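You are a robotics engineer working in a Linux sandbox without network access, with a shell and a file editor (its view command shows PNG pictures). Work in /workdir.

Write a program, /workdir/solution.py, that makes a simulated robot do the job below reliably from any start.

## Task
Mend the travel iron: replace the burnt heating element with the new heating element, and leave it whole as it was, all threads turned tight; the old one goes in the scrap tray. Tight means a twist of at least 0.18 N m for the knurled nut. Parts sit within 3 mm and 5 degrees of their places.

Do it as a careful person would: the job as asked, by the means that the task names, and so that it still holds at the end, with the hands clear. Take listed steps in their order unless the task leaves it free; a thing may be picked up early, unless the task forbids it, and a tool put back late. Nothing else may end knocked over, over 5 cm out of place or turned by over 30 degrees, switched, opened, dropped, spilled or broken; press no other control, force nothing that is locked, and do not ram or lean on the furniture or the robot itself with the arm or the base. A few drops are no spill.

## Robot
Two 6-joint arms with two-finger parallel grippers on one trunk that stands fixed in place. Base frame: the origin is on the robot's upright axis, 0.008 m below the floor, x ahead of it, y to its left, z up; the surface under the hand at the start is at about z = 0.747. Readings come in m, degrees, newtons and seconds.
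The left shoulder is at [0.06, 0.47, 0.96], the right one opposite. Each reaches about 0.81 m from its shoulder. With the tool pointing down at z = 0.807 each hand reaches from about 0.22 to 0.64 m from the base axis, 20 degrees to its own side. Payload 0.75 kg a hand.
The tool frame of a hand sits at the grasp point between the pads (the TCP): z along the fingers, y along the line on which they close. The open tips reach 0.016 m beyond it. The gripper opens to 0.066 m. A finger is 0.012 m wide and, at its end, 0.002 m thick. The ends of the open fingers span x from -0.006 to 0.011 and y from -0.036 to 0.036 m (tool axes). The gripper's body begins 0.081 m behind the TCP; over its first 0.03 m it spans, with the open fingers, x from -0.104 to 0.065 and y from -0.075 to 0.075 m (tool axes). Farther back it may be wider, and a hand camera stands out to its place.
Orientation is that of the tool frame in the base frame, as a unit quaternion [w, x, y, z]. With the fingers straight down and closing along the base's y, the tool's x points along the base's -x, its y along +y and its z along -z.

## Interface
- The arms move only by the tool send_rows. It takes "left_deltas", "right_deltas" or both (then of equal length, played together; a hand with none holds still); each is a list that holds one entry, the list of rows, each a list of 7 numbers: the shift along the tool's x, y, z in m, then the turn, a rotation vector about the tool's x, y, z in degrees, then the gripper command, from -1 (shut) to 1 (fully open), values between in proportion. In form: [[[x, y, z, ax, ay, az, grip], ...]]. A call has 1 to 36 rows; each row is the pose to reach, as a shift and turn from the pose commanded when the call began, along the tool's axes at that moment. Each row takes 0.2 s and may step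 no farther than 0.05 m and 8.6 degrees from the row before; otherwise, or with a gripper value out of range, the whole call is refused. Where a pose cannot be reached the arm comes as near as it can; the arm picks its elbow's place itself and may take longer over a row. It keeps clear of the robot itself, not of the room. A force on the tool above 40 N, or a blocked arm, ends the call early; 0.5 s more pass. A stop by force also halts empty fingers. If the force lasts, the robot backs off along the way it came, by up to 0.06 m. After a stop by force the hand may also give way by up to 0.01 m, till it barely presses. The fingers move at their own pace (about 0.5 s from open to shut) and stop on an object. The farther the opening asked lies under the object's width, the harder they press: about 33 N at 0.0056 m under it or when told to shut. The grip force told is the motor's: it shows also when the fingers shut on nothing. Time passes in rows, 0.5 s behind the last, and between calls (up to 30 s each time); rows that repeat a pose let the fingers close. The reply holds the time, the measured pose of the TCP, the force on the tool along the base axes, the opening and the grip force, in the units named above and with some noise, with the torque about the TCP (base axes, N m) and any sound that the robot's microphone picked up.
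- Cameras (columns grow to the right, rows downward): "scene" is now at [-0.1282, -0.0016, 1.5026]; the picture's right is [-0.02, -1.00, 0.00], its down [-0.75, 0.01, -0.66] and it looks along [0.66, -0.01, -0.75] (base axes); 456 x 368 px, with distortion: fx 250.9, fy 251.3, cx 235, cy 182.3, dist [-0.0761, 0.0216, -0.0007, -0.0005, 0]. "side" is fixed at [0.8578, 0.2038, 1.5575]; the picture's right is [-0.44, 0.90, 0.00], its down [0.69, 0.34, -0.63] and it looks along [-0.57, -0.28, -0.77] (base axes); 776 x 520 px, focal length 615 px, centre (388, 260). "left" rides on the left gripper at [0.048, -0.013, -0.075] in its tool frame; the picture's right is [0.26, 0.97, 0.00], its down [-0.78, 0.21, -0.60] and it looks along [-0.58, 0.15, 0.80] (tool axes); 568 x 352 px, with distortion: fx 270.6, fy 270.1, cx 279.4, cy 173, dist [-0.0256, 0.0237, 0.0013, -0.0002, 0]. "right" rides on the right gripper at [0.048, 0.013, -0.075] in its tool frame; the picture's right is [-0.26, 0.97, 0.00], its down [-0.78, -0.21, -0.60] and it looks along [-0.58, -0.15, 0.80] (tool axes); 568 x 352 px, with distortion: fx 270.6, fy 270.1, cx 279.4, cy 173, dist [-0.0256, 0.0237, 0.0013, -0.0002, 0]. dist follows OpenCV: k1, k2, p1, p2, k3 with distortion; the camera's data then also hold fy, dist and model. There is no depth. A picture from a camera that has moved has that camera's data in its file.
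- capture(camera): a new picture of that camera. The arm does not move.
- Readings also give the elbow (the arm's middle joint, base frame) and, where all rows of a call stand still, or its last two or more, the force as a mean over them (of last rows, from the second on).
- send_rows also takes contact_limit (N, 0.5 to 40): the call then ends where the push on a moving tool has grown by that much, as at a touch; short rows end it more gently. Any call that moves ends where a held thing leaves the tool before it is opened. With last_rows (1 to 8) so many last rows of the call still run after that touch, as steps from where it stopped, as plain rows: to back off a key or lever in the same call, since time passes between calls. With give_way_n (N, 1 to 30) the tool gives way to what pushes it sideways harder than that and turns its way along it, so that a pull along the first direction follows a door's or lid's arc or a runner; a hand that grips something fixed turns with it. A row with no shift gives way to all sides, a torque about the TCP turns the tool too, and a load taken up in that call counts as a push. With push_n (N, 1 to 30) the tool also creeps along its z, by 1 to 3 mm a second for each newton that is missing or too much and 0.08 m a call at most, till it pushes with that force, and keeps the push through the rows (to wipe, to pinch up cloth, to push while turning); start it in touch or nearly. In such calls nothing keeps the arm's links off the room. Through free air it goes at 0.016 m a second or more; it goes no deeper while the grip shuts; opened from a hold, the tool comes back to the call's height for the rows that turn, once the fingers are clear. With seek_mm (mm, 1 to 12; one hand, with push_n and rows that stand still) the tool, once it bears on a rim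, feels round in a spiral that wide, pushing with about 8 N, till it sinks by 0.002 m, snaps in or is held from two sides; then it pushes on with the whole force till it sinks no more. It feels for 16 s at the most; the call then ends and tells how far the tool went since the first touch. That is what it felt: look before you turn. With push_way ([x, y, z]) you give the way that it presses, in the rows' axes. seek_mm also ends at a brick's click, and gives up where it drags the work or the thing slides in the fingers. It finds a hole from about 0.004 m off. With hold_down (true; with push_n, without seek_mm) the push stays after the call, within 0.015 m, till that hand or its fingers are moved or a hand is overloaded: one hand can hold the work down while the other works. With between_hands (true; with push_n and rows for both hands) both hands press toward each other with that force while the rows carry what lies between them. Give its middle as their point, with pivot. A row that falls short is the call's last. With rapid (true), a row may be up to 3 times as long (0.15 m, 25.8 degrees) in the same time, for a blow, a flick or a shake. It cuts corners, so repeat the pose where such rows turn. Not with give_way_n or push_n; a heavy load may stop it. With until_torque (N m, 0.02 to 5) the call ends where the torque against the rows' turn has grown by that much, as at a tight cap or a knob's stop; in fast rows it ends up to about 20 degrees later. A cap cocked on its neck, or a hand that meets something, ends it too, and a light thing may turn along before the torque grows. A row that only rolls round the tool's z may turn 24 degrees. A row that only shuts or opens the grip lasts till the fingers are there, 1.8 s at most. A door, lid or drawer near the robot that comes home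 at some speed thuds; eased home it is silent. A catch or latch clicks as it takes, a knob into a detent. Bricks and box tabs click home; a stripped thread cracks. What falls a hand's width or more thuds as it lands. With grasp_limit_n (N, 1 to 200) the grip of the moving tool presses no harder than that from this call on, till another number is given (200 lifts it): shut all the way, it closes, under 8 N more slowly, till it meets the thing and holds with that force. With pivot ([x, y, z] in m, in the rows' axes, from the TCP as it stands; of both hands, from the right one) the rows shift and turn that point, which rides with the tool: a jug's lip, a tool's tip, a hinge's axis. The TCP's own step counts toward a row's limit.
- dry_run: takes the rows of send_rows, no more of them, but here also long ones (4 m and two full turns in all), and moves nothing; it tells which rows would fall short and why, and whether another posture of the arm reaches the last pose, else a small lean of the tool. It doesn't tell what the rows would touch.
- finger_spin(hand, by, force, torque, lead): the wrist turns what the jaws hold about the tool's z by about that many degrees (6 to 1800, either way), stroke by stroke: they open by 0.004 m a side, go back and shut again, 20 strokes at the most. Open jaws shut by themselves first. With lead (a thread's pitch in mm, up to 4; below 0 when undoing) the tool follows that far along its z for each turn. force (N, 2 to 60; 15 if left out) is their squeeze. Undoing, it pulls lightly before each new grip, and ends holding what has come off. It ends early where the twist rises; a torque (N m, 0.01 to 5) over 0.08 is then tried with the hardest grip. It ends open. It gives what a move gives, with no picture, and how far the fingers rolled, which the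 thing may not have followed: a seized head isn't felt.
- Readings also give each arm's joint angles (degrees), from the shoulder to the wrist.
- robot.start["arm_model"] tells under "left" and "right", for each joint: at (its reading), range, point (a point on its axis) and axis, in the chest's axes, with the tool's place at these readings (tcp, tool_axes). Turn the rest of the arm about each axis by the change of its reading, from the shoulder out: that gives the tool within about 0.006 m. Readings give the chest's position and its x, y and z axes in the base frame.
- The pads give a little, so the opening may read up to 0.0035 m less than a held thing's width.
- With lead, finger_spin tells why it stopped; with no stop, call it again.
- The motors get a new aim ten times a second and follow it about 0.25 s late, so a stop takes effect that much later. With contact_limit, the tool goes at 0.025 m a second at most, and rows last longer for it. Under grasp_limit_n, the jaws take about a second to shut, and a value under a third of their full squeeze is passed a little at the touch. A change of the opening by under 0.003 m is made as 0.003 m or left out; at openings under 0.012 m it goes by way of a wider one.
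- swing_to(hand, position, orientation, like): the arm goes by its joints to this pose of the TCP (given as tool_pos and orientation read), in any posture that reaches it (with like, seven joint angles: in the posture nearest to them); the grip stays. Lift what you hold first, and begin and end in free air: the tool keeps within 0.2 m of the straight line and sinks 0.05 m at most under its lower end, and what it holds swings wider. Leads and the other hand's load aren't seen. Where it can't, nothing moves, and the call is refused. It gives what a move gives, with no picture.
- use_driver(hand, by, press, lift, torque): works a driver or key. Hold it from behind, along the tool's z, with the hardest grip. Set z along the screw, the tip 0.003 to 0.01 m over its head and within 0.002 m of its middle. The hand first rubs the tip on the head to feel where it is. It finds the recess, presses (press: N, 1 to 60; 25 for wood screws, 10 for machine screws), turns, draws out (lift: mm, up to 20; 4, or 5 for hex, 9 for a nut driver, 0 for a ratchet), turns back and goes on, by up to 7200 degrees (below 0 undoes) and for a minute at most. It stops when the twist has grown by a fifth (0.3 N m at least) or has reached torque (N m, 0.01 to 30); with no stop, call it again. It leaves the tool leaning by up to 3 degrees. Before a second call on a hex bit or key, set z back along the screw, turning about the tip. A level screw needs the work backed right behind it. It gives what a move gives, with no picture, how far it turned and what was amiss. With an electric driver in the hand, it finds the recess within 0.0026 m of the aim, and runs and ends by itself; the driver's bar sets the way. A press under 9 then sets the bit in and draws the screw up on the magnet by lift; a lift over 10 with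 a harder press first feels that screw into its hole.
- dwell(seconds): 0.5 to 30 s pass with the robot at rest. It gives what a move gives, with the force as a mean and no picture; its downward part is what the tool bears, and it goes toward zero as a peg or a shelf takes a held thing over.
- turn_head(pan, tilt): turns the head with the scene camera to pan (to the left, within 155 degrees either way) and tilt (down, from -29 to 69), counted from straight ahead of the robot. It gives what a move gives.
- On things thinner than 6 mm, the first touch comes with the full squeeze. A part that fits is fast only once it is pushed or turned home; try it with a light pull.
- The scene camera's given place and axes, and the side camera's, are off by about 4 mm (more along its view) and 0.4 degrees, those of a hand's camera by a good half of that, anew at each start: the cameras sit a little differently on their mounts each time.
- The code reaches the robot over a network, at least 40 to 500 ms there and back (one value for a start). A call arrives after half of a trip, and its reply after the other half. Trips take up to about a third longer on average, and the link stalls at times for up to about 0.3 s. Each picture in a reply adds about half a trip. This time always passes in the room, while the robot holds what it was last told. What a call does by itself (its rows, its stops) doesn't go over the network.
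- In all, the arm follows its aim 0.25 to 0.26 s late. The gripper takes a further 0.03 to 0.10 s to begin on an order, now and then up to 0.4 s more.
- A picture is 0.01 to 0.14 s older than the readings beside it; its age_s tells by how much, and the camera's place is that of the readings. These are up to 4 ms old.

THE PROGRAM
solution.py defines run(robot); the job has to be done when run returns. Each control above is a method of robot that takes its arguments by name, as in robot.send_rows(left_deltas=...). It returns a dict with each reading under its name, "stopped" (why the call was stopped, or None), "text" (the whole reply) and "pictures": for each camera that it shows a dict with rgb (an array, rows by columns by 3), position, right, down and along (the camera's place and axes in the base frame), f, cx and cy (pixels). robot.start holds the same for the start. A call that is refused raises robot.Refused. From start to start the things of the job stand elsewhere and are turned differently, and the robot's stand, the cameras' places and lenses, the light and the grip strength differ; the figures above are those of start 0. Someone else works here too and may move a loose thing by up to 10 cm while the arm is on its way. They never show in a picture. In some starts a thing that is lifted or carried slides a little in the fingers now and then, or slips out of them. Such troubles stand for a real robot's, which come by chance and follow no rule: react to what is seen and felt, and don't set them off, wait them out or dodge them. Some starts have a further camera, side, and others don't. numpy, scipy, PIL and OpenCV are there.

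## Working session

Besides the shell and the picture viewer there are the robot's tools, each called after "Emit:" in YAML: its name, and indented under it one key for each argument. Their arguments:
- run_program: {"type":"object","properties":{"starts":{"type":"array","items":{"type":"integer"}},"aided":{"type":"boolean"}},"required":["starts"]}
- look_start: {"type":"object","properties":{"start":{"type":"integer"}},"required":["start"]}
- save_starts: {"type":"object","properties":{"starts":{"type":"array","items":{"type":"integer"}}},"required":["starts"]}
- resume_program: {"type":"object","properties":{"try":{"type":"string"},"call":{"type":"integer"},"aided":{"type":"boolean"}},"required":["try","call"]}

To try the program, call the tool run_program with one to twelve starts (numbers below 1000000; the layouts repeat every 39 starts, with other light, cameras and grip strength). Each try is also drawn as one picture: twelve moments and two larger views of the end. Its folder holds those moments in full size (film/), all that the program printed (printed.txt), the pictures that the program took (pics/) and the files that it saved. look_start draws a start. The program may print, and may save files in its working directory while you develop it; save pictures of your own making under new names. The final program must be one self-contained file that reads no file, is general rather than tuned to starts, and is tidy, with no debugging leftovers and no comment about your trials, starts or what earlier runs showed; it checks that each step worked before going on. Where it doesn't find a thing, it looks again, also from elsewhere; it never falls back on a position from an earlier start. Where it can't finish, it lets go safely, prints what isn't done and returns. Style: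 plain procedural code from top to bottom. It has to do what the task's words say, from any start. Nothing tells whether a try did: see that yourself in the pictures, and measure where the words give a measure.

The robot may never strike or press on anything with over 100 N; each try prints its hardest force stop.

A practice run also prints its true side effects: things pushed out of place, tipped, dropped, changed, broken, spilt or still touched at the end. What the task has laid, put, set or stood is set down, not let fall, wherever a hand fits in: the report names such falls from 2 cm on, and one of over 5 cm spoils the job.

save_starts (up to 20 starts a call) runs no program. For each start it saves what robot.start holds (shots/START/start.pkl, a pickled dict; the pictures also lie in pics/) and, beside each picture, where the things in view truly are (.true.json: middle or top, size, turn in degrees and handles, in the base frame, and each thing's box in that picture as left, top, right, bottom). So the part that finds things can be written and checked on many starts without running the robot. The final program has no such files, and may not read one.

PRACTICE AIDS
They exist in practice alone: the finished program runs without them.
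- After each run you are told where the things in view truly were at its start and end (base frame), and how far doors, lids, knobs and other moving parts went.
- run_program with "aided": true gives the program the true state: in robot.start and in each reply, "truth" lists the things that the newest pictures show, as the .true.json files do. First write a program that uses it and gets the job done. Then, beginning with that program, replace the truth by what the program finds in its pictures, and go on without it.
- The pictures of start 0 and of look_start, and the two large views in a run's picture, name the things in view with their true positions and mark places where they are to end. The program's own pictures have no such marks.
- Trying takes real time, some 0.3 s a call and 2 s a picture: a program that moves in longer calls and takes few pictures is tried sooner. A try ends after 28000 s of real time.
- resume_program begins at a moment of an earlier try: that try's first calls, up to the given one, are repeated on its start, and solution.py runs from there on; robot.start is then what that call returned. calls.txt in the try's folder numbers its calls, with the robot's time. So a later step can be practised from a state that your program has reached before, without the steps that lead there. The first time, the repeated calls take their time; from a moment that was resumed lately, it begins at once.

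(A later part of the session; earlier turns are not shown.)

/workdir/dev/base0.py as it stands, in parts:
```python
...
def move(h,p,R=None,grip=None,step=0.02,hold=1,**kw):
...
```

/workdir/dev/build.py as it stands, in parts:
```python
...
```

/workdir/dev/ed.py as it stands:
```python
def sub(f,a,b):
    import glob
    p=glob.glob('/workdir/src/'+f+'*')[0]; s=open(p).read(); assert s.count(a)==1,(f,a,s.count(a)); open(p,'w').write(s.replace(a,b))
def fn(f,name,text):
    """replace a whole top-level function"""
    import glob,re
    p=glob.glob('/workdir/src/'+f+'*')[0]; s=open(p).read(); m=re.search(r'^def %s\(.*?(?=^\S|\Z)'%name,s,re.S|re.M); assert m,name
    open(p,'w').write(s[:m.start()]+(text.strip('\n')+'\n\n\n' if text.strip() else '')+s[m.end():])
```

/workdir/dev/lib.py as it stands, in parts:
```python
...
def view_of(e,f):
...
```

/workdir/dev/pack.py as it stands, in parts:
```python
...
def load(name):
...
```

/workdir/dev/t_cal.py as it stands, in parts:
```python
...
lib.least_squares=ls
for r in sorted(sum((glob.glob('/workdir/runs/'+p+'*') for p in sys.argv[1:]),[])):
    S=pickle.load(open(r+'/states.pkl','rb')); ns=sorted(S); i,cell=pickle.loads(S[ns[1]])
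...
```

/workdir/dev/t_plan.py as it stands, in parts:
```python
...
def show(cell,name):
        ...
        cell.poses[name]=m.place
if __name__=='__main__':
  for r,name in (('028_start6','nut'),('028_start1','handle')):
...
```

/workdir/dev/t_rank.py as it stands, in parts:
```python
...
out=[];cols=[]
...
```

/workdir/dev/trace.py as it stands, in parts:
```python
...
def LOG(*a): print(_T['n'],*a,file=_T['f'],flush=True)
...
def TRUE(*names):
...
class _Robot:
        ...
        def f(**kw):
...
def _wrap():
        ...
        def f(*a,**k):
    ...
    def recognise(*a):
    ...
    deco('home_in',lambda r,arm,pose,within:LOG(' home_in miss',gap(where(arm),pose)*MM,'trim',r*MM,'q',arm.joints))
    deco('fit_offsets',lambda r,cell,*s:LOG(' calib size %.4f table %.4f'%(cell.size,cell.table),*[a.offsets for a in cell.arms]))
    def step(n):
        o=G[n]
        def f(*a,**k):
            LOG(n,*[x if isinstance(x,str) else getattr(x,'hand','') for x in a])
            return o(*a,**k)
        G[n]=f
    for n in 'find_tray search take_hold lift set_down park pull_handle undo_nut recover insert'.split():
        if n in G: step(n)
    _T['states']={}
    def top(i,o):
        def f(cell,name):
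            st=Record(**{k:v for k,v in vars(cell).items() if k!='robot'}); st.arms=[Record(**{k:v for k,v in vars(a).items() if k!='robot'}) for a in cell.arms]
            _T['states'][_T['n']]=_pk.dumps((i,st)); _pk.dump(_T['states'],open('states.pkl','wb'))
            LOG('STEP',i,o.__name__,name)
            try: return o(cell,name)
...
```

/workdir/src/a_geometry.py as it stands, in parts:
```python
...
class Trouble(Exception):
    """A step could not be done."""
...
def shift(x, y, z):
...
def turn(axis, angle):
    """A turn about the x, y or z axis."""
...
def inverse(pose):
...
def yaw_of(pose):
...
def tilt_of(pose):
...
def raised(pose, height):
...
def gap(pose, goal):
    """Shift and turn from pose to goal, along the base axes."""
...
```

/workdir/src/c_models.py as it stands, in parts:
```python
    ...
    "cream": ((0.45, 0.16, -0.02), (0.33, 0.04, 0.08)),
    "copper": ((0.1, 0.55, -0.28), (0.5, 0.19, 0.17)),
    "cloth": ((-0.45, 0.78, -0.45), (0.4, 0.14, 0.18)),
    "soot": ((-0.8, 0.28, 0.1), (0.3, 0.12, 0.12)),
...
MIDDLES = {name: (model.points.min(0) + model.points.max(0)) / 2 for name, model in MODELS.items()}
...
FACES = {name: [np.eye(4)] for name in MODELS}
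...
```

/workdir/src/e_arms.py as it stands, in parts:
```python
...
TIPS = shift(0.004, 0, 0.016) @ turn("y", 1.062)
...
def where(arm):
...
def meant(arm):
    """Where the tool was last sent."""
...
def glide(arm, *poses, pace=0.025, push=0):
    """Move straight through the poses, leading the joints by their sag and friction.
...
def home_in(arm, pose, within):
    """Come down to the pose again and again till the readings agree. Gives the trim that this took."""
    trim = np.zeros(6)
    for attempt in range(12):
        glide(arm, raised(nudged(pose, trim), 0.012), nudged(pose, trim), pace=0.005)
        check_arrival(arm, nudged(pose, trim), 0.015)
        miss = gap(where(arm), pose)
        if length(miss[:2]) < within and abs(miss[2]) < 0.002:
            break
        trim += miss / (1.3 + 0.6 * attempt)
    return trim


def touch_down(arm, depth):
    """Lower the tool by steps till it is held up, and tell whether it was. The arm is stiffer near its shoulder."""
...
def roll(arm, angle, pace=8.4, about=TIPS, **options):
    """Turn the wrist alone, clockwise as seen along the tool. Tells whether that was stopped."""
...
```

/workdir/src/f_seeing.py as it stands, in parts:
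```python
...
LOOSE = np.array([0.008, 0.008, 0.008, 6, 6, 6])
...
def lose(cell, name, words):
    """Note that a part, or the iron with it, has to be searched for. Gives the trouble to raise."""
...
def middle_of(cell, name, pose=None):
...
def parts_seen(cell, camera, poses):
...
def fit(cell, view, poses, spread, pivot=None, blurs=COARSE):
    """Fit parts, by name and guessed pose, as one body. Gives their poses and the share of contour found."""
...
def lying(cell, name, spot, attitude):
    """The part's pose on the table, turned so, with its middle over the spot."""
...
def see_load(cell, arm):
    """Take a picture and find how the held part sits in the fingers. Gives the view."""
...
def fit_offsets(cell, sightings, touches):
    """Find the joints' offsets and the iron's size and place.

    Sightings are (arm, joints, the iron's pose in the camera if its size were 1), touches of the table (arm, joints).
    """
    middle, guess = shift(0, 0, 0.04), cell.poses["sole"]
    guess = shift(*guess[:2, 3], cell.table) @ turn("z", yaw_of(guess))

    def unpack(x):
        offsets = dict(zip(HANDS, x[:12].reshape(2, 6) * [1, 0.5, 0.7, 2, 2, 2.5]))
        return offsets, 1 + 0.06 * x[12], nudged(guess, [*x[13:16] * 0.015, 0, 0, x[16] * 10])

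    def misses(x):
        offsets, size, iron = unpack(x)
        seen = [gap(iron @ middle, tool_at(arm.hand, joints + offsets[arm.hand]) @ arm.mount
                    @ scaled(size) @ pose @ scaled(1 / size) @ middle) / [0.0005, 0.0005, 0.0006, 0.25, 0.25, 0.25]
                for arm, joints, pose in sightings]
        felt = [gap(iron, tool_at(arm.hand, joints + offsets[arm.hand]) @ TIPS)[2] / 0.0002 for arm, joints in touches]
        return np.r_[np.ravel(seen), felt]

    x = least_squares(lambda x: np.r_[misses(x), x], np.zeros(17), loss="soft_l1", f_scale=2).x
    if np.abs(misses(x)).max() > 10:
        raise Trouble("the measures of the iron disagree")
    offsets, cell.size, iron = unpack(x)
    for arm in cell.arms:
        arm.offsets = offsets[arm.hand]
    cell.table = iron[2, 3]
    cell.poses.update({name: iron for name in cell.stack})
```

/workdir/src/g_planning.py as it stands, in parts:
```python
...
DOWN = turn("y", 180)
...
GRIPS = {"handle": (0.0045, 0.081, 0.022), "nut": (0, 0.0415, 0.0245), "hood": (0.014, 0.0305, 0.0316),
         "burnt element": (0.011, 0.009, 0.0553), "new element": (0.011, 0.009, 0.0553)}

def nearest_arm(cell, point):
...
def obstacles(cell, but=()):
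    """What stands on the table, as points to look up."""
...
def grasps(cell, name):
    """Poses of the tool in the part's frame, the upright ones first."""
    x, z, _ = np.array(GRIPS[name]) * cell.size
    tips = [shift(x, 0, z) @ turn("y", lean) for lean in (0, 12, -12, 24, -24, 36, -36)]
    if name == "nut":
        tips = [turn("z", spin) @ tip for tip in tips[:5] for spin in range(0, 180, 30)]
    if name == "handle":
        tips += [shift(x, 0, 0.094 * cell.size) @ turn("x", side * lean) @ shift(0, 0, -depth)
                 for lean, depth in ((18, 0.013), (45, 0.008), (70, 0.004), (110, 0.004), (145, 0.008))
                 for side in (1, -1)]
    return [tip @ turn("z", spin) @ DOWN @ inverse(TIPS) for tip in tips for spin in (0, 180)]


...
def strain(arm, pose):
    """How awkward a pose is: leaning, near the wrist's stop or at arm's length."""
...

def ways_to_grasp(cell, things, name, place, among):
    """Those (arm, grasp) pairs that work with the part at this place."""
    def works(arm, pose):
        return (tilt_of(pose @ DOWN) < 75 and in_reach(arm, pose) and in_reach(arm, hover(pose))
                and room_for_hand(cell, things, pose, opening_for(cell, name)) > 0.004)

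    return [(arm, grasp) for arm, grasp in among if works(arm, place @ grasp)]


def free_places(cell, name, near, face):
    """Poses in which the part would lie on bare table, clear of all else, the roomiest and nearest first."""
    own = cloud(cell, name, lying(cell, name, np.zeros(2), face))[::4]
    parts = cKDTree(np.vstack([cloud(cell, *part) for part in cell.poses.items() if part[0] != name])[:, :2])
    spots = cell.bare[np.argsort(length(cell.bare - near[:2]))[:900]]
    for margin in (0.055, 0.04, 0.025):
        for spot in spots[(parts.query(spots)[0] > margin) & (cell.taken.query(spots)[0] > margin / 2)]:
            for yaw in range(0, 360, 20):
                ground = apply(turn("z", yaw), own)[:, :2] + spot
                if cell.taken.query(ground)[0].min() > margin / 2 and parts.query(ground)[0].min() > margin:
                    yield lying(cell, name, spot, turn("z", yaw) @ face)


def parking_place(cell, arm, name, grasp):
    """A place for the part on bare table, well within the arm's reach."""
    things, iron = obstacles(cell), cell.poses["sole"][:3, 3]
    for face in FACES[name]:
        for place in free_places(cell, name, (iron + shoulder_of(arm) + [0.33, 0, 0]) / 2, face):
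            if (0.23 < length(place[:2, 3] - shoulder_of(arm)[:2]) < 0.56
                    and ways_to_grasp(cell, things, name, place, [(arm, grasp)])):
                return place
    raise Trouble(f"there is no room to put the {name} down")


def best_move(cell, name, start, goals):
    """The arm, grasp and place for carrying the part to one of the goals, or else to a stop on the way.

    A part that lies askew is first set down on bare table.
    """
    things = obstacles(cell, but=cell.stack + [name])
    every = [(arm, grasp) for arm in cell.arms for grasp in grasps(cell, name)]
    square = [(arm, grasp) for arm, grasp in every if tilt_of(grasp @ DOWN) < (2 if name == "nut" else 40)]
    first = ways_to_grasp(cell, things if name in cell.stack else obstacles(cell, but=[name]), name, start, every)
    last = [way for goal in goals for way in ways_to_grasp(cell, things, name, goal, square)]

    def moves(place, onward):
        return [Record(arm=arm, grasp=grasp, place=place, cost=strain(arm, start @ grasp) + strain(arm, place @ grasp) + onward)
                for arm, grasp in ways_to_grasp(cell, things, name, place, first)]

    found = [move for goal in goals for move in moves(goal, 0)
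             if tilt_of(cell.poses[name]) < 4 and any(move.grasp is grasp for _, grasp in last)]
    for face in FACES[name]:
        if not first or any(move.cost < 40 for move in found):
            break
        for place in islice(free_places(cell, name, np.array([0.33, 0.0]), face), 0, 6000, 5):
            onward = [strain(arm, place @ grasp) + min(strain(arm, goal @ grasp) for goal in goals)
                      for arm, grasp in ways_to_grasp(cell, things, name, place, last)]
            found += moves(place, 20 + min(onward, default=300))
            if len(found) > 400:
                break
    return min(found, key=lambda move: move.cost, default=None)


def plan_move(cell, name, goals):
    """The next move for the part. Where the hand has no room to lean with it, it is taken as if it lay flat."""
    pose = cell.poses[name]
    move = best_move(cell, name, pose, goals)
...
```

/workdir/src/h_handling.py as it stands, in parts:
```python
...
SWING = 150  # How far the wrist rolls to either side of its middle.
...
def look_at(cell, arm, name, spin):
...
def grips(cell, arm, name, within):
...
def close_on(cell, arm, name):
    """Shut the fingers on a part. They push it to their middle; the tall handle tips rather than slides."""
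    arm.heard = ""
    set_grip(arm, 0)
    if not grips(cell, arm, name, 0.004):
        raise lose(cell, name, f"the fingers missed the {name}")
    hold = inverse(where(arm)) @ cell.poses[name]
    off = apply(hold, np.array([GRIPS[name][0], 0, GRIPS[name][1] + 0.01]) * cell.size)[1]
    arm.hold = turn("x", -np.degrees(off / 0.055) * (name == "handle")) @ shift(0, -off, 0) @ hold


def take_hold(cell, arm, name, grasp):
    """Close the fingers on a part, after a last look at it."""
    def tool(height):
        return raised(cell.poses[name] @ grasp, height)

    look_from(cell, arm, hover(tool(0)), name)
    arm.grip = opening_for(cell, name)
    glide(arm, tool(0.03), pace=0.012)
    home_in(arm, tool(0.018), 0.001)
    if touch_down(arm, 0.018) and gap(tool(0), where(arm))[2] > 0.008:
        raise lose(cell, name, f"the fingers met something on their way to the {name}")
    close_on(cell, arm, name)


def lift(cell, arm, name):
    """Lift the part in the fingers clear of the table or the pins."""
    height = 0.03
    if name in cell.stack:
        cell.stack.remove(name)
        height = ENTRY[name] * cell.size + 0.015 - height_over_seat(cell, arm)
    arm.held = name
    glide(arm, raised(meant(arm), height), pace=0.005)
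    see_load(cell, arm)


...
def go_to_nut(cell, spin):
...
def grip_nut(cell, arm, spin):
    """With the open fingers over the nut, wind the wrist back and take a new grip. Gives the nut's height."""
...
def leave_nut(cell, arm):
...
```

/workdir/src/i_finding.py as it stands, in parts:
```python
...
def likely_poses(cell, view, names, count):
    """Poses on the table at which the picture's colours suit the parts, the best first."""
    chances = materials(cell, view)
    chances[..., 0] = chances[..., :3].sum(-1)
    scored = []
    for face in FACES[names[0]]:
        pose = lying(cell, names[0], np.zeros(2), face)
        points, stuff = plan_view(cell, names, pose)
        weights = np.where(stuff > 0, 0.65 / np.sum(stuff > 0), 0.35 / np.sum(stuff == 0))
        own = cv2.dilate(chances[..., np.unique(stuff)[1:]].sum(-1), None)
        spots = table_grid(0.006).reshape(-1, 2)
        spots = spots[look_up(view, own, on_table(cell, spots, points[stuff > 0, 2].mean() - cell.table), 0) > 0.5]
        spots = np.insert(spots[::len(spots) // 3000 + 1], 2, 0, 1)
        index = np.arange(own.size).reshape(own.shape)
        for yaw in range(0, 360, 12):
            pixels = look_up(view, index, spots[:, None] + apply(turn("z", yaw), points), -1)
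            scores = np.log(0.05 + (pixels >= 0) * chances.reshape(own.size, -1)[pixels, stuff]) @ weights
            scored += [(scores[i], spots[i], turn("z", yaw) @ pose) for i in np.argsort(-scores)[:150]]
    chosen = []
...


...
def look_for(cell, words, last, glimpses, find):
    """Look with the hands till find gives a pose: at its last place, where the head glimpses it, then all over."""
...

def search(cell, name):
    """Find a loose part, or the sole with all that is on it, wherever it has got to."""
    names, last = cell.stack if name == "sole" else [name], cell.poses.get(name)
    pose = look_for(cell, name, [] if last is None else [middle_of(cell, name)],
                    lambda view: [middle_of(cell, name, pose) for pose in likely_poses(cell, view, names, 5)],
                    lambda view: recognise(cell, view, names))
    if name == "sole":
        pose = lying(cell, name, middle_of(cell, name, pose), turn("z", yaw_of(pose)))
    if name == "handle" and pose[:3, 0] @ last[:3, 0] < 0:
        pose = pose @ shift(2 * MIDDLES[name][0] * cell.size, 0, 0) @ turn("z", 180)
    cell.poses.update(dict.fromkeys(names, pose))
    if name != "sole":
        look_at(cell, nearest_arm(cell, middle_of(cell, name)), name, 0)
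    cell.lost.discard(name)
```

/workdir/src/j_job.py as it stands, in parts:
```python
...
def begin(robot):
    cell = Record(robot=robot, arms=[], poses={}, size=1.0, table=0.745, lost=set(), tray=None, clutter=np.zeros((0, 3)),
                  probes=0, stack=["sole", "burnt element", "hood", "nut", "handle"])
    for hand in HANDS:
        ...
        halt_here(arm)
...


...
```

```bash
cd /workdir && python3 - <<'E'
import sys; sys.path.insert(0,'dev')
from ed import *
sub('c','"copper": ((0.1, 0.55, -0.28), (0.5, 0.19, 0.17))','"copper": ((0, 0.57, -0.31), (0.5, 0.18, 0.17))')
sub('c','"cloth": ((-0.45, 0.78, -0.45), (0.4, 0.14, 0.18))','"cloth": ((-0.45, 0.85, -0.7), (0.5, 0.16, 0.3))')
sub('i','chances[..., 0] = chances[..., :3].sum(-1)','chances[..., 0] = chances[..., :3] @ [1, 0.3, 1]')
fn('i','search','''
def search(cell, name):
    """Find a loose part, or the sole with all that is on it, wherever it has got to."""
    names, last = cell.stack if name == "sole" else [name], cell.poses.get(name)

    def find(view):
        pose = recognise(cell, view, names)
        if pose is None:
            return None
        if name == "sole":
            return lying(cell, name, middle_of(cell, name, pose), turn("z", yaw_of(pose)))
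        if name == "handle" and pose[:3, 0] @ last[:3, 0] < 0:
            pose = pose @ shift(2 * MIDDLES[name][0] * cell.size, 0, 0) @ turn("z", 180)
        cell.poses[name] = pose
        with suppress(Trouble):
            look_at(cell, nearest_arm(cell, middle_of(cell, name)), name, 0)
            return cell.poses[name]

    found = look_for(cell, name, [] if last is None else [middle_of(cell, name)],
                     lambda view: [middle_of(cell, name, pose) for pose in likely_poses(cell, view, names, 5)], find)
    cell.poses.update(dict.fromkeys(names, found))
    cell.lost.discard(name)
''')
sub('f','''    if np.abs(misses(x)).max() > 10:
''','''    sighted = np.abs(misses(x))[:6 * len(sightings)]
    if sighted.max() > 6 and len(sightings) > 8:
        del sightings[sighted.argmax() // 6]
        return fit_offsets(cell, sightings, touches)
    if np.abs(misses(x)).max() > 10:
''')
sub('f','''touches of the table (arm, joints).
''','''touches of the table (arm, joints).
    A sighting that is at odds with the rest is struck out.
''')
sub('h','''    """Lift the part in the fingers clear of the table or the pins."""''','''    """Lift the part in the fingers clear of the table or the pins. Gives a view of it."""''')
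sub('h','''pace=0.005)
    see_load(cell, arm)
''','''pace=0.005)
    return see_load(cell, arm)
''')
fn('h','undo_nut','''
def nut_comes_off(cell, arm):
    """Lift the nut if it follows a light pull, and see that the iron stays behind."""
    start, level = meant(arm), where(arm)[2, 3]
    glide(arm, raised(start, 0.009), pace=0.004)
    LOG('pull', 0, (where(arm)[2, 3] - level) * 1e3)
    if where(arm)[2, 3] > level + 0.004:
        view = lift(cell, arm, "nut")
        poses, _ = fit(cell, view, {part: cell.poses[part] for part in cell.stack}, LOOSE)
        LOG('clear', gap(poses["sole"], where(arm) @ arm.hold)[2] * 1e3)
        if gap(poses["sole"], where(arm) @ arm.hold)[2] > 0.018:
            return True
        arm.held = None
        cell.stack.append("nut")
    glide(arm, start, pace=0.004)
    return False


def undo_nut(cell):
    """Unscrew the nut stroke by stroke. It is free some strokes after it has risen by 4.5 mm."""
    arm, high_strokes = go_to_nut(cell, SWING), 0
    for _ in range(18):
        high_strokes += grip_nut(cell, arm, SWING) > 0.0045
        roll(arm, -15, 1.5)
        roll(arm, 15 - 2 * SWING)
        TRUE('nut', 'hood')
        if high_strokes > 2 and nut_comes_off(cell, arm):
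            return arm
        leave_nut(cell, arm)
    raise Trouble("the nut doesn't come off")
''')
sub('h','''    if not grips(cell, arm, name, 0.004):
        raise lose(cell, name, f"the fingers missed the {name}")
    hold = inverse(where(arm)) @ cell.poses[name]
''','''    hold = inverse(where(arm)) @ cell.poses[name]
    if not grips(cell, arm, name, 0.004 if abs(hold[1, 2]) < 0.15 else 0.009):
        raise lose(cell, name, f"the fingers missed the {name}")
''')
sub('h','''    if touch_down(arm, 0.018) and gap(tool(0), where(arm))[2] > 0.008:
        raise lose(cell, name, f"the fingers met something on their way to the {name}")
    close_on(cell, arm, name)
''','''    cell.failed_grasps.append(grasp)
    if touch_down(arm, 0.018) and gap(tool(0), where(arm))[2] > 0.011:
        raise lose(cell, name, f"the fingers met something on their way to the {name}")
    close_on(cell, arm, name)
    cell.failed_grasps.clear()
''')
sub('j','probes=0, stack','probes=0, failed_grasps=[], stack')
sub('g','''    if name == "nut":
        tips = [''','''    if "element" in name:
        tips += [shift(-back, 0, 0) @ tips[0] for back in (0.012, 0.024)]
    if name == "nut":
        tips = [''')
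sub('g','''def ways_to_grasp(''','''def doubt(cell, name, grasp):
    """How unsure a grasp is: off its best place, like one that has just failed, or leaning to an element's nose.

    There the fingertips ride up the plate's tapering edge.
    """
    tips = grasp @ TIPS
    failures = sum(np.allclose(tips[:, 2:], (failed @ TIPS)[:, 2:], atol=0.005) for failed in cell.failed_grasps)
    return (800 * abs(tips[0, 3] - GRIPS[name][0] * cell.size) + 40 * failures
            + 150 * ("element" in name and tips[0, 2] < -0.1))


def ways_to_grasp(''')
sub('g','''        return [Record(arm=arm, grasp=grasp, place=place, cost=strain(arm, start @ grasp) + strain(arm, place @ grasp) + onward)
''','''        return [Record(arm=arm, grasp=grasp, place=place,
                       cost=strain(arm, start @ grasp) + strain(arm, place @ grasp) + doubt(cell, name, grasp) + onward)
''')
sub('g','''[strain(arm, place @ grasp) + min(strain(arm, goal @ grasp) for goal in goals)
''','''[strain(arm, place @ grasp) + min(strain(arm, goal @ grasp) for goal in goals) + doubt(cell, name, grasp)
''')
E
cat > /tmp/p.py <<'E'
import sys; sys.path.insert(0,'/workdir/dev')
from t_plan import *
import re
for r in sorted(glob.glob('runs/03[57]_*')):
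    n=int(re.search(r'(\d+) lift +\w+ nut',open(r+'/trace.txt').read())[1]); L=pickle.load(open(r+'/log.pkl','rb'))
    i=next(i for i,e in enumerate(L) if e['n']>n); e=L[i]; e['pic']['rgb']=cv2.imdecode(e['pic']['rgb'],1); f=e['fits'][0]; v=view_of(e,f)
    P=dict(L[i-1]['fits'][0]['poses']); del P['nut']; cell=Record(size=f['size'],poses=P,stack=list(P)); v.blinds+=parts_seen(cell,v.pose,f['poses'])
    p,s=fit(cell,v,P,LOOSE); print('%s %.0f/%.0f %.2f;'%(r[14:],gap(P['sole'],f['poses']['nut'])[2]*1e3,gap(p['sole'],f['poses']['nut'])[2]*1e3,s),end=' ')
for r in ('037_start787','037_start38'):
  S=pickle.load(open(f'runs/{r}/states.pkl','rb'))
  for n in S:
    i,cell=pickle.loads(S[n])
    if i==7: break
  cell.failed_grasps=[]; print(); m=plan_move(cell,'new element',[cell.poses['sole']]); print((m.grasp@TIPS)[:3,2:].T.ravel(),m.cost)
  if '787' in r: show(cell,'new element')
E
python3 /tmp/p.py; python3 dev/t_rank.py A
```

```text
29 29/30 0.77; 30 31/31 0.56; 31 30/31 0.65; 32 25/26 0.62; 33 29/28 0.68; 34 27/28 0.67; 35 30/30 0.56; 36 27/29 0.70; 37 30/30 0.74; 38 29/30 0.65; 34 28/29 0.66; 38 31/32 0.70; 780 30/30 0.65; 781 31/33 0.67; 782 31/31 0.77; 783 15/5 0.77; 784 28/29 0.74; 785 29/30 0.65; 786 31/31 0.56; 787 30/29 0.61; 
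[ 0.     0.    -1.     0.01   0.     0.008] 229.1354523368086
    right lean 1 tool tilt 2 -> 1 [ 0.327 -0.097  0.755] -> [ 0.495 -0.165  0.74 ] tilt 0 cost 229  1.0s
    right lean 37 tool tilt 37 -> 37 [ 0.495 -0.165  0.74 ] -> [0.48 0.06 0.74] tilt 0 cost 138  0.9s
    left lean 1 tool tilt 1 -> 1 [0.48 0.06 0.74] -> [0.325 0.119 0.751] tilt 0 cost 39 GOAL 0.0s

[-0.001 -0.399 -0.917  0.012 -0.008  0.001] 54.94535114676199
A 63 [0.19 0.24 0.4  0.55]
```

```bash
cd /workdir && python3 - <<'E'
import sys; sys.path.insert(0,'dev')
from ed import *
fn('g','doubt','''
def doubt(cell, name, place, grasp):
    """How unsure a grasp is: off the part's balance, like one that has just failed, or leaning to an element's nose.

    That lets the fingertips ride up the tapering edge, unless the element lies high and they can reach under it.
    """
    tips = grasp @ TIPS
    failures = sum(np.allclose(tips[:, 2:], (failed @ TIPS)[:, 2:], atol=0.005) for failed in cell.failed_grasps)
    lies_flat = name in cell.stack or middle_of(cell, name, place)[2] < cell.table + 0.017
    return (800 * abs(tips[0, 3] - GRIPS[name][0] * cell.size) + 40 * failures
            + 150 * ("element" in name and tips[0, 2] < -0.1 and lies_flat))
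''')
sub('g','def free_places(cell, name, near, face):','def free_places(cell, name, near, face, count):')
sub('g','near[:2]))[:900]]','near[:2]))[:count]]')
sub('g','/ 2, face):','/ 2, face, 900):')
fn('g','best_move','''
def best_move(cell, name, start, goals):
    """The arm, grasp and place for carrying the part to one of the goals, or else to a stop on the way.

    A part that lies askew is first set down on bare table.
    """
    things = obstacles(cell, but=cell.stack + [name])
    every = [(arm, grasp) for arm in cell.arms for grasp in grasps(cell, name)]
    square = [(arm, grasp) for arm, grasp in every if tilt_of(grasp @ DOWN) < (2 if name == "nut" else 40)]
    first = ways_to_grasp(cell, things if name in cell.stack else obstacles(cell, but=[name]), name, start, every)
    last = [ways_to_grasp(cell, things, name, goal, square) for goal in goals]

    def cost(arm, grasp, source, target):
        return strain(arm, source @ grasp) + strain(arm, target @ grasp) + doubt(cell, name, source, grasp)

    best = min((Record(arm=arm, grasp=grasp, place=goal, cost=cost(arm, grasp, start, goal))
                for goal, ways in zip(goals, last) for arm, grasp in ways
                if tilt_of(cell.poses[name]) < 4 and any(grasp is own for _, own in first)),
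               key=lambda move: move.cost, default=None)
    for face in FACES[name] if first else ():
        for number, stop in enumerate(islice(free_places(cell, name, np.array([0.33, 0]), face, 300), 0, None, 5)):
            detour = 25 + number / 15
            if best and best.cost < detour + 15:
                break
            onward = min((cost(arm, grasp, stop, goal) for goal, ways in zip(goals, last)
                          for arm, grasp in ways_to_grasp(cell, things, name, stop, ways)), default=400)
            for arm, grasp in ways_to_grasp(cell, things, name, stop, first):
                total = cost(arm, grasp, start, stop) + detour + onward
                if not best or total < best.cost:
                    best = Record(arm=arm, grasp=grasp, place=stop, cost=total)
    return best
''')
E
cat > dev/t_plans.py <<'E'
import sys; sys.path.insert(0,'/workdir/dev')
from t_plan import *
def brief(cell,name,goals):
    o=''; t=time.time()
    for k in range(4):
        try: m=plan_move(cell,name,goals)
        except Trouble as e: o+=' FAIL'; break
        T=m.grasp@TIPS; o+=' %s%+.0f/x%.0f/c%.0f'%(m.arm.hand[0],np.degrees(np.arcsin(-T[0,2])),T[0,3]*1e3,m.cost)
        if any(m.place is g for g in goals): break
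        cell.poses[name]=m.place; o+='>%.2f,%.2f'%tuple(m.place[:2,3])
        if name in cell.stack: cell.stack.remove(name)
    return o+' %.0fs'%(time.time()-t)
if __name__=='__main__':
 for r in sorted(sum((glob.glob('/workdir/runs/'+p+'*') for p in sys.argv[1:]),[])):
  C={}
  for n,s in sorted(pickle.load(open(r+'/states.pkl','rb')).items(),reverse=True): i,c=pickle.loads(s); c.failed_grasps=[]; C[i]=c
  if 7 not in C: continue
  foot=shift(-MIDDLES['burnt element'][0]*c.size,0,-0.012*c.size)
  print(r[14:].replace('start',''),brief(C[6],'burnt element',[C[7].tray@turn('z',s)@foot for s in (0,180)]),'|',brief(C[7],'new element',[C[7].poses['sole']]),flush=True)
E
python3 dev/t_plans.py 034 033 > /tmp/a.txt & python3 dev/t_plans.py 035 037 > /tmp/b.txt; wait; cat /tmp/a.txt /tmp/b.txt
```

```text
033_12  l-0/x11/c6 0s |  r+0/x11/c34>0.32,0.00 l-0/x11/c3 0s
033_15  l-0/x11/c12 0s |  r+0/x11/c8 0s
034_19  l-0/x10/c7 0s |  r-0/x10/c37>0.32,-0.01 l+0/x10/c8 0s
034_20  l-0/x12/c4 0s |  r-12/x12/c93>0.33,0.01 l-0/x12/c5 3s
034_21  l-0/x12/c7 0s |  r-0/x12/c37>0.30,-0.04 l+0/x12/c7 0s
034_22  r+0/x10/c37>0.29,0.05 l-0/x10/c6 1s |  r+0/x10/c8 0s
034_23  l-12/x10/c32 0s |  r-0/x10/c74>0.32,-0.01 l-12/x10/c27 4s
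034_24  l-0/x11/c7 0s |  r+12/x11/c32 0s
034_25  r+0/x11/c35>0.29,0.03 l-0/x11/c7 0s |  r-0/x11/c8 0s
034_26  l+0/x10/c8 0s |  r-0/x10/c38>0.32,-0.02 l-0/x10/c9 0s
034_27  r+0/x11/c31>0.29,0.04 l-0/x11/c4 0s |  r+0/x11/c7 0s
034_28  l-0/x10/c6 0s |  r+0/x10/c43>0.26,-0.04 l+0/x10/c7 1s
035_29  l-0/x11/c4 0s |  r-0/x11/c38>0.32,-0.03 l+0/x11/c8 0s
035_30  r+0/x12/c33>0.32,-0.00 l-0/x12/c7 0s |  r+0/x-0/c16 0s
035_31  l-0/x11/c4 0s |  r-0/x11/c40>0.29,-0.03 l-0/x11/c4 0s
035_32  r+0/x10/c55>0.31,0.01 l-0/x10/c3 2s |  r+0/x10/c24 0s
035_33  l-12/x12/c41 0s |  r+0/x12/c24 0s
035_34  l-12/x10/c29 0s |  r+0/x10/c6 0s
035_35  l-0/x10/c20 0s |  r+0/x10/c62>0.29,-0.04 l-0/x10/c19 2s
035_36  l+0/x12/c11 0s |  r+0/x12/c39>0.31,0.01 l-0/x12/c6 0s
035_37  r-36/x11/c113>0.43,0.08 l-0/x11/c6 2s |  r-24/x11/c170>0.41,0.05 r-24/x11/c65 3s
035_38  l-0/x12/c7 0s |  r-0/x12/c83>0.42,-0.01 l+0/x-12/c111>0.26,0.15 l-0/x-12/c25 2s
037_34  l-12/x10/c29 0s |  r+0/x10/c6 0s
037_38  l-0/x12/c7 0s |  r+0/x12/c61>0.43,-0.04 r+12/x12/c99>0.43,-0.04 r+0/x12/c34 5s
037_780  l-12/x11/c31 0s |  r+0/x11/c6 0s
037_781  l-0/x12/c10 0s |  r+0/x12/c39>0.31,0.01 l-0/x12/c5 0s
037_782  l-0/x-13/c23 0s |  r-0/x11/c53>0.33,-0.01 l-0/x-1/c22 1s
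037_784  r-0/x11/c67>0.32,0.01 l-12/x11/c33 3s |  r-0/x11/c41>0.34,-0.01 r-0/x11/c4 0s
037_785  l-0/x11/c8 0s |  r+0/x11/c72>0.40,-0.10 r+0/x11/c21 4s
037_786  l-0/x12/c5 0s |  r-0/x12/c46>0.30,-0.02 l-0/x12/c6 1s
037_787  l-0/x10/c8 0s |  r-0/x10/c78>0.39,0.02 l+0/x10/c9 2s
```

```bash
cd /workdir && python3 - <<'E'
import sys; sys.path.insert(0,'dev')
from ed import *
sub('g','''    return (800 * abs(tips[0, 3] - GRIPS[name][0] * cell.size) + 40 * failures
            + 150 * ("element" in name and tips[0, 2] < -0.1 and lies_flat))''','''    return (2000 * abs(tips[0, 3] - GRIPS[name][0] * cell.size) + 50 * failures
            + (150 if lies_flat else 30) * ("element" in name and tips[0, 2] < -0.1))''')
E
python3 dev/build.py dev/trace.py
```

```text
1720 lines
undefined set() unused set()
```

Emit:
run_program:
  starts: [38,783,787,788,789,790,791,793,794,796]
  aided: true

```text
start 38: the program ran to its end; ended at 1122 s after 468 calls; force stops 0; side effects: none; picture: runs/041_start38/film.png
truly, at the start (base frame, m): travel iron sole plate middle [0.324, 0.049, 0.767], turned -129.0 degrees; new heating element middle [0.26, -0.185, 0.756], turned -101.0 degrees; travel iron hood middle [0.324, 0.049, 0.768], turned -129.0 degrees; knurled nut middle [0.335, 0.063, 0.789], turned 85.0 degrees; travel iron handle middle [0.332, 0.059, 0.816], turned -129.0 degrees; scrap top [0.472, 0.273, 0.743], turned -91.0 degrees; spares tray middle [0.317, -0.243, 0.745], turned -101.0 degrees; scrap tray middle [0.472, 0.273, 0.744], turned -91.0 degrees; small orange t-shirt middle [0.678, 0.575, 0.772], its own corners (two of the hem, then the upper outer ends) [[0.594, 0.579, 0.744], [0.664, 0.582, 0.743], [0.7, 0.464, 0.742], [0.638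, 0.66, 0.742]], the middle of its top edge [0.747, 0.533, 0.746], 20% lying open
truly, at the end (base frame, m): travel iron sole plate middle [0.322, 0.054, 0.767], turned -129.0 degrees; new heating element middle [0.215, -0.18, 0.743], turned -94.0 degrees; travel iron hood middle [0.335, 0.435, 0.755], turned -161.0 degrees; knurled nut middle [0.275, 0.301, 0.744], turned 157.0 degrees; travel iron handle middle [0.351, 0.271, 0.771], turned 79.0 degrees; burnt heating element middle [0.466, 0.275, 0.75], turned -91.0 degrees; scrap top [0.472, 0.273, 0.743], turned -91.0 degrees; spares tray middle [0.316, -0.242, 0.745], turned -101.0 degrees; small orange t-shirt middle [0.678, 0.575, 0.772], its own corners (two of the hem, then the upper outer ends) [[0.594, 0.579, 0.744], [0.664, 0.582, 0.743], [0.7, 0.464, 0.742], [0.638, 0.66, 0.742]], the middle of its top edge [0.747, 0.533, 0.746], 20% lying open
While fitting the new element: stopped in row 5 (right hand): the held thing left the tool; the commanded pose is now the measured one
While fitting the new element: there is no way to carry the new element
While fitting the new element: there is no way to carry the new element
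While fitting the new element: there is no way to carry the new element
While fitting the new element: stopped in row 6 (right hand): the arm was blocked (forearm on something outside); the commanded pose is now the measured one
While fitting the new element: stopped in row 3 (right hand): the arm was blocked (hand on something outside); the commanded pose is now the measured one
While fitting the new element: stopped in row 18 (right hand): the arm was blocked (hand on something outside); the commanded pose is now the measured one
Not done: fitting the new element; fitting the hood; starting the nut on its thread; turning the nut tight; pressing the handle home

start 783: the program ran to its end; ended at 1489 s after 824 calls; force stops 0; side effects: none; picture: runs/041_start783/film.png
truly, at the start (base frame, m): travel iron sole plate middle [0.526, 0.108, 0.775], turned -40.0 degrees; new heating element middle [0.473, -0.187, 0.765], turned 107.0 degrees; travel iron hood middle [0.526, 0.108, 0.776], turned -40.0 degrees; knurled nut middle [0.513, 0.119, 0.796], turned -111.0 degrees; travel iron handle middle [0.517, 0.116, 0.819], turned -40.0 degrees; scrap top [0.325, 0.255, 0.755], turned -78.0 degrees; spares tray middle [0.43, -0.191, 0.756], turned -82.0 degrees; scrap tray middle [0.325, 0.255, 0.755], turned -78.0 degrees
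truly, at the end (base frame, m): travel iron sole plate middle [0.544, 0.101, 0.775], turned -32.0 degrees; new heating element middle [0.54, 0.103, 0.766], turned -32.0 degrees; travel iron hood middle [0.545, 0.101, 0.776], turned -33.0 degrees; knurled nut middle [0.531, 0.11, 0.794], turned 10.0 degrees; travel iron handle middle [0.534, 0.107, 0.819], turned -32.0 degrees; burnt heating element middle [0.325, 0.254, 0.761], turned -78.0 degrees; scrap top [0.324, 0.255, 0.755], turned -78.0 degrees; small orange t-shirt middle [0.518, 0.67, 0.784], its own corners (two of the hem, then the upper outer ends) [[0.438, 0.647, 0.755], [0.504, 0.672, 0.754], [0.574, 0.571, 0.754], [0.454, 0.738, 0.754]], the middle of its top edge [0.597, 0.651, 0.758], 20% lying open; ironing tub middle [0.603, 0.667, 0.789], turned -84.0 degrees; scrap tray middle [0.324, 0.255, 0.755], turned -78.0 degrees
While fitting the new element: there is no way to carry the new element
The nut is tight: 0.53 N m at the wrist.
The iron is mended.

start 787: the program ran to its end; ended at 1177 s after 679 calls; force stops 0; side effects: none; picture: runs/041_start787/film.png
truly, at the start (base frame, m): travel iron sole plate middle [0.33, 0.107, 0.761], turned -113.0 degrees; new heating element middle [0.329, -0.096, 0.755], turned 56.0 degrees; travel iron hood middle [0.33, 0.107, 0.761], turned -113.0 degrees; knurled nut middle [0.337, 0.122, 0.78], turned 157.0 degrees; travel iron handle middle [0.335, 0.118, 0.804], turned -113.0 degrees; scrap top [0.305, 0.431, 0.74], turned -106.0 degrees; scrap tray middle [0.305, 0.431, 0.74], turned -106.0 degrees; spares tray middle [0.355, -0.118, 0.741], turned -85.0 degrees
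truly, at the end (base frame, m): travel iron sole plate middle [0.33, 0.108, 0.761], turned -113.0 degrees; new heating element middle [0.329, -0.096, 0.755], turned 56.0 degrees; travel iron hood middle [0.33, 0.108, 0.761], turned -113.0 degrees; knurled nut middle [0.336, 0.123, 0.78], turned 157.0 degrees; travel iron handle middle [0.468, 0.041, 0.745], turned -120.0 degrees; scrap top [0.304, 0.431, 0.74], turned -106.0 degrees; scrap tray middle [0.304, 0.431, 0.74], turned -106.0 degrees; small orange t-shirt middle [0.428, 0.761, 0.769], its own corners (two of the hem, then the upper outer ends) [[0.348, 0.733, 0.74], [0.412, 0.762, 0.74], [0.488, 0.665, 0.739], [0.359, 0.825, 0.739]], the middle of its top edge [0.507, 0.746, 0.743], 19% lying open; ironing tub middle [0.512, 0.762, 0.775], turned -81.0 degrees; small orange t-shirt middle [0.599, 0.774, 0.769], its own corners (two of the hem, then the upper outer ends) [[0.572, 0.761, 0.74], [0.599, 0.756, 0.739], [0.676, 0.7, 0.739], [0.571, 0.871, 0.74]], the middle of its top edge [0.637, 0.809, 0.74], 20% lying open
While pulling the handle off: stopped in row 11 (left hand): the held thing left the tool; the commanded pose is now the measured one
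While pulling the handle off: the handle is not where it was
While pulling the handle off: the handle doesn't get within reach
While pulling the handle off: the handle doesn't get within reach
While pulling the handle off: the handle doesn't get within reach
While pulling the handle off: the handle doesn't get within reach
While pulling the handle off: the handle doesn't get within reach
Not done: pulling the handle off; undoing the nut; lifting the hood off; putting the burnt element in the scrap tray; fitting the new element; fitting the hood; starting the nut on its thread; turning the nut tight; pressing the handle home

start 788: the program ran to its end; ended at 1738 s after 744 calls; force stops 0; side effects: none; picture: runs/041_start788/film.png
truly, at the start (base frame, m): travel iron sole plate middle [0.342, 0.205, 0.762], turned -29.0 degrees; new heating element middle [0.402, 0.007, 0.755], turned 174.0 degrees; travel iron hood middle [0.342, 0.205, 0.763], turned -29.0 degrees; knurled nut middle [0.328, 0.213, 0.783], turned -169.0 degrees; travel iron handle middle [0.332, 0.211, 0.806], turned -29.0 degrees; scrap top [0.298, 0.421, 0.74], turned -74.0 degrees; spares tray middle [0.357, -0.061, 0.742], turned -77.0 degrees; scrap tray middle [0.298, 0.421, 0.741], turned -74.0 degrees
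truly, at the end (base frame, m): travel iron sole plate middle [0.314, 0.218, 0.762], turned -34.0 degrees; new heating element middle [0.31, 0.221, 0.753], turned -34.0 degrees; travel iron hood middle [0.314, 0.217, 0.763], turned -34.0 degrees; knurled nut middle [0.3, 0.227, 0.781], turned -170.0 degrees; travel iron handle middle [0.304, 0.225, 0.806], turned -34.0 degrees; burnt heating element middle [0.297, 0.419, 0.747], turned -74.0 degrees; scrap top [0.298, 0.421, 0.74], turned -74.0 degrees; scrap tray middle [0.298, 0.421, 0.741], turned -74.0 degrees; small orange t-shirt middle [0.34, 0.815, 0.77], its own corners (two of the hem, then the upper outer ends) [[0.263, 0.782, 0.741], [0.325, 0.815, 0.74], [0.408, 0.724, 0.74], [0.268, 0.874, 0.74]], the middle of its top edge [0.421, 0.806, 0.744], 20% lying open; ironing tub middle [0.425, 0.822, 0.774], turned -77.0 degrees; small orange t-shirt middle [0.511, 0.841, 0.77], its own corners (two of the hem, then the upper outer ends) [[0.484, 0.825, 0.74], [0.512, 0.823, 0.74], [0.593, 0.773, 0.74], [0.475, 0.935, 0.74]], the middle of its top edge [0.546, 0.879, 0.741], 21% lying open
While finding the new element: the new element is nowhere to be seen
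While fitting the new element: the new element is not where it was
The nut is tight: 0.43 N m at the wrist.
While pressing the handle home: the handle doesn't go on
The iron is mended.

start 789: the program ran to its end; ended at 1261 s after 614 calls; force stops 0; side effects: none; picture: runs/041_start789/film.png
truly, at the start (base frame, m): travel iron sole plate middle [0.4, 0.038, 0.771], turned -64.0 degrees; new heating element middle [0.436, -0.202, 0.76], turned -172.0 degrees; travel iron hood middle [0.4, 0.038, 0.771], turned -64.0 degrees; knurled nut middle [0.393, 0.054, 0.792], turned -64.0 degrees; travel iron handle middle [0.395, 0.05, 0.82], turned -64.0 degrees; scrap top [0.451, 0.348, 0.747], turned -74.0 degrees; spares tray middle [0.496, -0.222, 0.747], turned -80.0 degrees; scrap tray middle [0.451, 0.348, 0.747], turned -74.0 degrees
truly, at the end (base frame, m): travel iron sole plate middle [0.401, 0.047, 0.771], turned -64.0 degrees; new heating element middle [0.398, 0.052, 0.76], turned -64.0 degrees; travel iron hood middle [0.401, 0.047, 0.771], turned -64.0 degrees; knurled nut middle [0.393, 0.063, 0.792], turned 32.0 degrees; travel iron handle middle [0.395, 0.059, 0.82], turned -64.0 degrees; burnt heating element middle [0.449, 0.349, 0.754], turned -74.0 degrees; scrap top [0.451, 0.348, 0.747], turned -74.0 degrees; small orange t-shirt middle [0.522, 0.654, 0.776], its own corners (two of the hem, then the upper outer ends) [[0.443, 0.624, 0.747], [0.507, 0.654, 0.746], [0.585, 0.559, 0.746], [0.452, 0.716, 0.746]], the middle of its top edge [0.602, 0.641, 0.75], 20% lying open; scrap tray middle [0.451, 0.348, 0.747], turned -74.0 degrees; ironing tub middle [0.607, 0.657, 0.782], turned -80.0 degrees
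The nut is tight: 0.41 N m at the wrist.
The iron is mended.

start 790: the program ran to its end; ended at 1453 s after 672 calls; force stops 0; side effects: none; picture: runs/041_start790/film.png
truly, at the start (base frame, m): travel iron sole plate middle [0.376, 0.157, 0.762], turned -151.0 degrees; new heating element middle [0.335, -0.119, 0.755], turned -53.0 degrees; travel iron hood middle [0.376, 0.157, 0.763], turned -151.0 degrees; knurled nut middle [0.39, 0.165, 0.781], turned -151.0 degrees; travel iron handle middle [0.386, 0.163, 0.806], turned -151.0 degrees; scrap top [0.254, 0.407, 0.741], turned -108.0 degrees; spares tray middle [0.283, -0.176, 0.743], turned -114.0 degrees; scrap tray middle [0.254, 0.407, 0.741], turned -108.0 degrees
truly, at the end (base frame, m): travel iron sole plate middle [0.373, 0.168, 0.762], turned -153.0 degrees; new heating element middle [0.377, 0.17, 0.753], turned -153.0 degrees; travel iron hood middle [0.372, 0.169, 0.763], turned -153.0 degrees; knurled nut middle [0.387, 0.176, 0.781], turned -141.0 degrees; travel iron handle middle [0.383, 0.174, 0.806], turned -153.0 degrees; burnt heating element middle [0.255, 0.408, 0.747], turned -108.0 degrees; scrap top [0.254, 0.407, 0.741], turned -108.0 degrees; small orange t-shirt middle [0.441, 0.711, 0.771], its own corners (two of the hem, then the upper outer ends) [[0.36, 0.688, 0.742], [0.426, 0.713, 0.741], [0.496, 0.612, 0.74], [0.376, 0.779, 0.74]], the middle of its top edge [0.52, 0.692, 0.744], 20% lying open; scrap tray middle [0.254, 0.407, 0.741], turned -108.0 degrees; ironing tub middle [0.526, 0.707, 0.778], turned -84.0 degrees; small orange t-shirt middle [0.614, 0.714, 0.771], its own corners (two of the hem, then the upper outer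 ends) [[0.585, 0.702, 0.741], [0.612, 0.696, 0.741], [0.686, 0.636, 0.74], [0.591, 0.812, 0.741]], the middle of its top edge [0.653, 0.747, 0.741], 20% lying open
While fitting the new element: stopped in row 6 (right hand): the held thing left the tool; the commanded pose is now the measured one
While fitting the new element: stopped in row 8 (right hand): the held thing left the tool; the commanded pose is now the measured one
While fitting the hood: stopped in row 4 (left hand): the held thing left the tool; the commanded pose is now the measured one
The nut is tight: 0.35 N m at the wrist.
The iron is mended.

start 791: the program ran to its end; ended at 1578 s after 714 calls; force stops 1, the hardest at 49 N; side effects: none; picture: runs/041_start791/film.png
truly, at the start (base frame, m): travel iron sole plate middle [0.329, 0.021, 0.758], turned -71.0 degrees; new heating element middle [0.441, -0.238, 0.747], turned 50.0 degrees; travel iron hood middle [0.329, 0.021, 0.758], turned -71.0 degrees; knurled nut middle [0.324, 0.037, 0.777], turned 80.0 degrees; travel iron handle middle [0.325, 0.033, 0.802], turned -71.0 degrees; scrap top [0.416, 0.298, 0.737], turned -117.0 degrees; spares tray middle [0.365, -0.298, 0.737], turned -89.0 degrees; scrap tray middle [0.416, 0.298, 0.737], turned -117.0 degrees
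truly, at the end (base frame, m): travel iron sole plate middle [0.327, 0.019, 0.758], turned -71.0 degrees; new heating element middle [0.326, 0.023, 0.748], turned -71.0 degrees; travel iron hood middle [0.327, 0.018, 0.758], turned -72.0 degrees; knurled nut middle [0.322, 0.034, 0.777], turned 166.0 degrees; travel iron handle middle [0.323, 0.03, 0.802], turned -71.0 degrees; burnt heating element middle [0.416, 0.299, 0.743], turned 63.0 degrees; scrap top [0.416, 0.298, 0.737], turned -117.0 degrees; spares tray middle [0.365, -0.298, 0.737], turned -89.0 degrees; small orange t-shirt middle [0.617, 0.563, 0.765], its own corners (two of the hem, then the upper outer ends) [[0.534, 0.555, 0.737], [0.603, 0.567, 0.736], [0.653, 0.455, 0.735], [0.567, 0.641, 0.735]], the middle of its top edge [0.691, 0.53, 0.739], 20% lying open; scrap tray middle [0.416, 0.298, 0.737], turned -117.0 degrees
While fitting the new element: stopped in row 8 (right hand): the held thing left the tool; the commanded pose is now the measured one
The nut is tight: 0.42 N m at the wrist.
The iron is mended.

start 793: the program ran to its end; ended at 1381 s after 603 calls; force stops 0; side effects: none; picture: runs/041_start793/film.png
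truly, at the start (base frame, m): travel iron sole plate middle [0.376, 0.154, 0.775], turned -84.0 degrees; new heating element middle [0.388, -0.181, 0.765], turned 86.0 degrees; travel iron hood middle [0.376, 0.154, 0.775], turned -84.0 degrees; knurled nut middle [0.374, 0.172, 0.796], turned -84.0 degrees; travel iron handle middle [0.375, 0.167, 0.824], turned -84.0 degrees; scrap top [0.316, 0.384, 0.75], turned -55.0 degrees; spares tray middle [0.348, -0.15, 0.751], turned -80.0 degrees; scrap tray middle [0.316, 0.384, 0.751], turned -55.0 degrees
truly, at the end (base frame, m): travel iron sole plate middle [0.376, 0.161, 0.775], turned -83.0 degrees; new heating element middle [0.375, 0.165, 0.764], turned -83.0 degrees; travel iron hood middle [0.376, 0.16, 0.775], turned -83.0 degrees; knurled nut middle [0.374, 0.179, 0.796], turned 113.0 degrees; travel iron handle middle [0.374, 0.174, 0.824], turned -83.0 degrees; burnt heating element middle [0.315, 0.381, 0.757], turned -55.0 degrees; scrap top [0.316, 0.384, 0.75], turned -55.0 degrees; small orange t-shirt middle [0.443, 0.713, 0.78], its own corners (two of the hem, then the upper outer ends) [[0.362, 0.691, 0.751], [0.428, 0.715, 0.75], [0.497, 0.612, 0.749], [0.38, 0.781, 0.749]], the middle of its top edge [0.521, 0.692, 0.753], 20% lying open; scrap tray middle [0.316, 0.384, 0.751], turned -55.0 degrees; ironing tub middle [0.528, 0.708, 0.783], turned -85.0 degrees; small orange t-shirt middle [0.616, 0.713, 0.78], its own corners (two of the hem, then the upper outer ends) [[0.587, 0.702, 0.75], [0.614, 0.695, 0.749], [0.687, 0.634, 0.749], [0.594, 0.812, 0.75]], the middle of its top edge [0.656, 0.746, 0.75], 21% lying open
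The nut is tight: 0.38 N m at the wrist.
The iron is mended.

start 794: the program ran to its end; ended at 1353 s after 634 calls; force stops 0; side effects: none; picture: runs/041_start794/film.png
truly, at the start (base frame, m): travel iron sole plate middle [0.379, 0.026, 0.775], turned -140.0 degrees; new heating element middle [0.347, -0.232, 0.766], turned 116.0 degrees; travel iron hood middle [0.379, 0.026, 0.775], turned -140.0 degrees; knurled nut middle [0.392, 0.037, 0.795], turned -24.0 degrees; travel iron handle middle [0.388, 0.034, 0.819], turned -140.0 degrees; scrap top [0.442, 0.268, 0.753], turned -84.0 degrees; spares tray middle [0.355, -0.296, 0.753], turned -117.0 degrees; scrap tray middle [0.442, 0.268, 0.754], turned -84.0 degrees
truly, at the end (base frame, m): travel iron sole plate middle [0.38, 0.035, 0.775], turned -143.0 degrees; new heating element middle [0.384, 0.038, 0.765], turned -143.0 degrees; travel iron hood middle [0.38, 0.034, 0.775], turned -143.0 degrees; knurled nut middle [0.393, 0.044, 0.794], turned 127.0 degrees; travel iron handle middle [0.39, 0.042, 0.819], turned -143.0 degrees; burnt heating element middle [0.436, 0.273, 0.76], turned -85.0 degrees; scrap top [0.44, 0.272, 0.753], turned -85.0 degrees; spares tray middle [0.359, -0.294, 0.753], turned -118.0 degrees; scrap tray middle [0.44, 0.272, 0.754], turned -85.0 degrees
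While putting the burnt element in the scrap tray: stopped in row 10 (left hand): the held thing left the tool; the commanded pose is now the measured one
The nut is tight: 0.45 N m at the wrist.
The iron is mended.

start 796: the program ran to its end; ended at 1567 s after 635 calls; force stops 0; side effects: none; picture: runs/041_start796/film.png
truly, at the start (base frame, m): travel iron sole plate middle [0.384, 0.155, 0.771], turned -97.0 degrees; new heating element middle [0.333, -0.074, 0.762], turned 96.0 degrees; travel iron hood middle [0.384, 0.155, 0.772], turned -97.0 degrees; knurled nut middle [0.386, 0.172, 0.791], turned 75.0 degrees; travel iron handle middle [0.386, 0.167, 0.817], turned -97.0 degrees; scrap top [0.24, 0.377, 0.748], turned -113.0 degrees; spares tray middle [0.277, -0.123, 0.749], turned -89.0 degrees; scrap tray middle [0.24, 0.377, 0.749], turned -113.0 degrees
truly, at the end (base frame, m): travel iron sole plate middle [0.378, 0.158, 0.771], turned -97.0 degrees; new heating element middle [0.379, 0.163, 0.761], turned -97.0 degrees; travel iron hood middle [0.378, 0.158, 0.771], turned -97.0 degrees; knurled nut middle [0.38, 0.175, 0.791], turned -126.0 degrees; travel iron handle middle [0.379, 0.17, 0.817], turned -97.0 degrees; burnt heating element middle [0.238, 0.378, 0.755], turned -113.0 degrees; scrap top [0.24, 0.377, 0.748], turned -113.0 degrees; small orange t-shirt middle [0.47, 0.736, 0.778], its own corners (two of the hem, then the upper outer ends) [[0.388, 0.717, 0.749], [0.455, 0.738, 0.748], [0.52, 0.634, 0.747], [0.409, 0.807, 0.747]], the middle of its top edge [0.548, 0.713, 0.751], 20% lying open; scrap tray middle [0.24, 0.377, 0.749], turned -113.0 degrees; ironing tub middle [0.555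, 0.728, 0.781], turned -87.0 degrees; small orange t-shirt middle [0.643, 0.731, 0.778], its own corners (two of the hem, then the upper outer ends) [[0.614, 0.72, 0.748], [0.641, 0.713, 0.748], [0.712, 0.649, 0.747], [0.625, 0.83, 0.748]], the middle of its top edge [0.685, 0.762, 0.749], 20% lying open
The nut is tight: 0.39 N m at the wrist.
The iron is mended.
```

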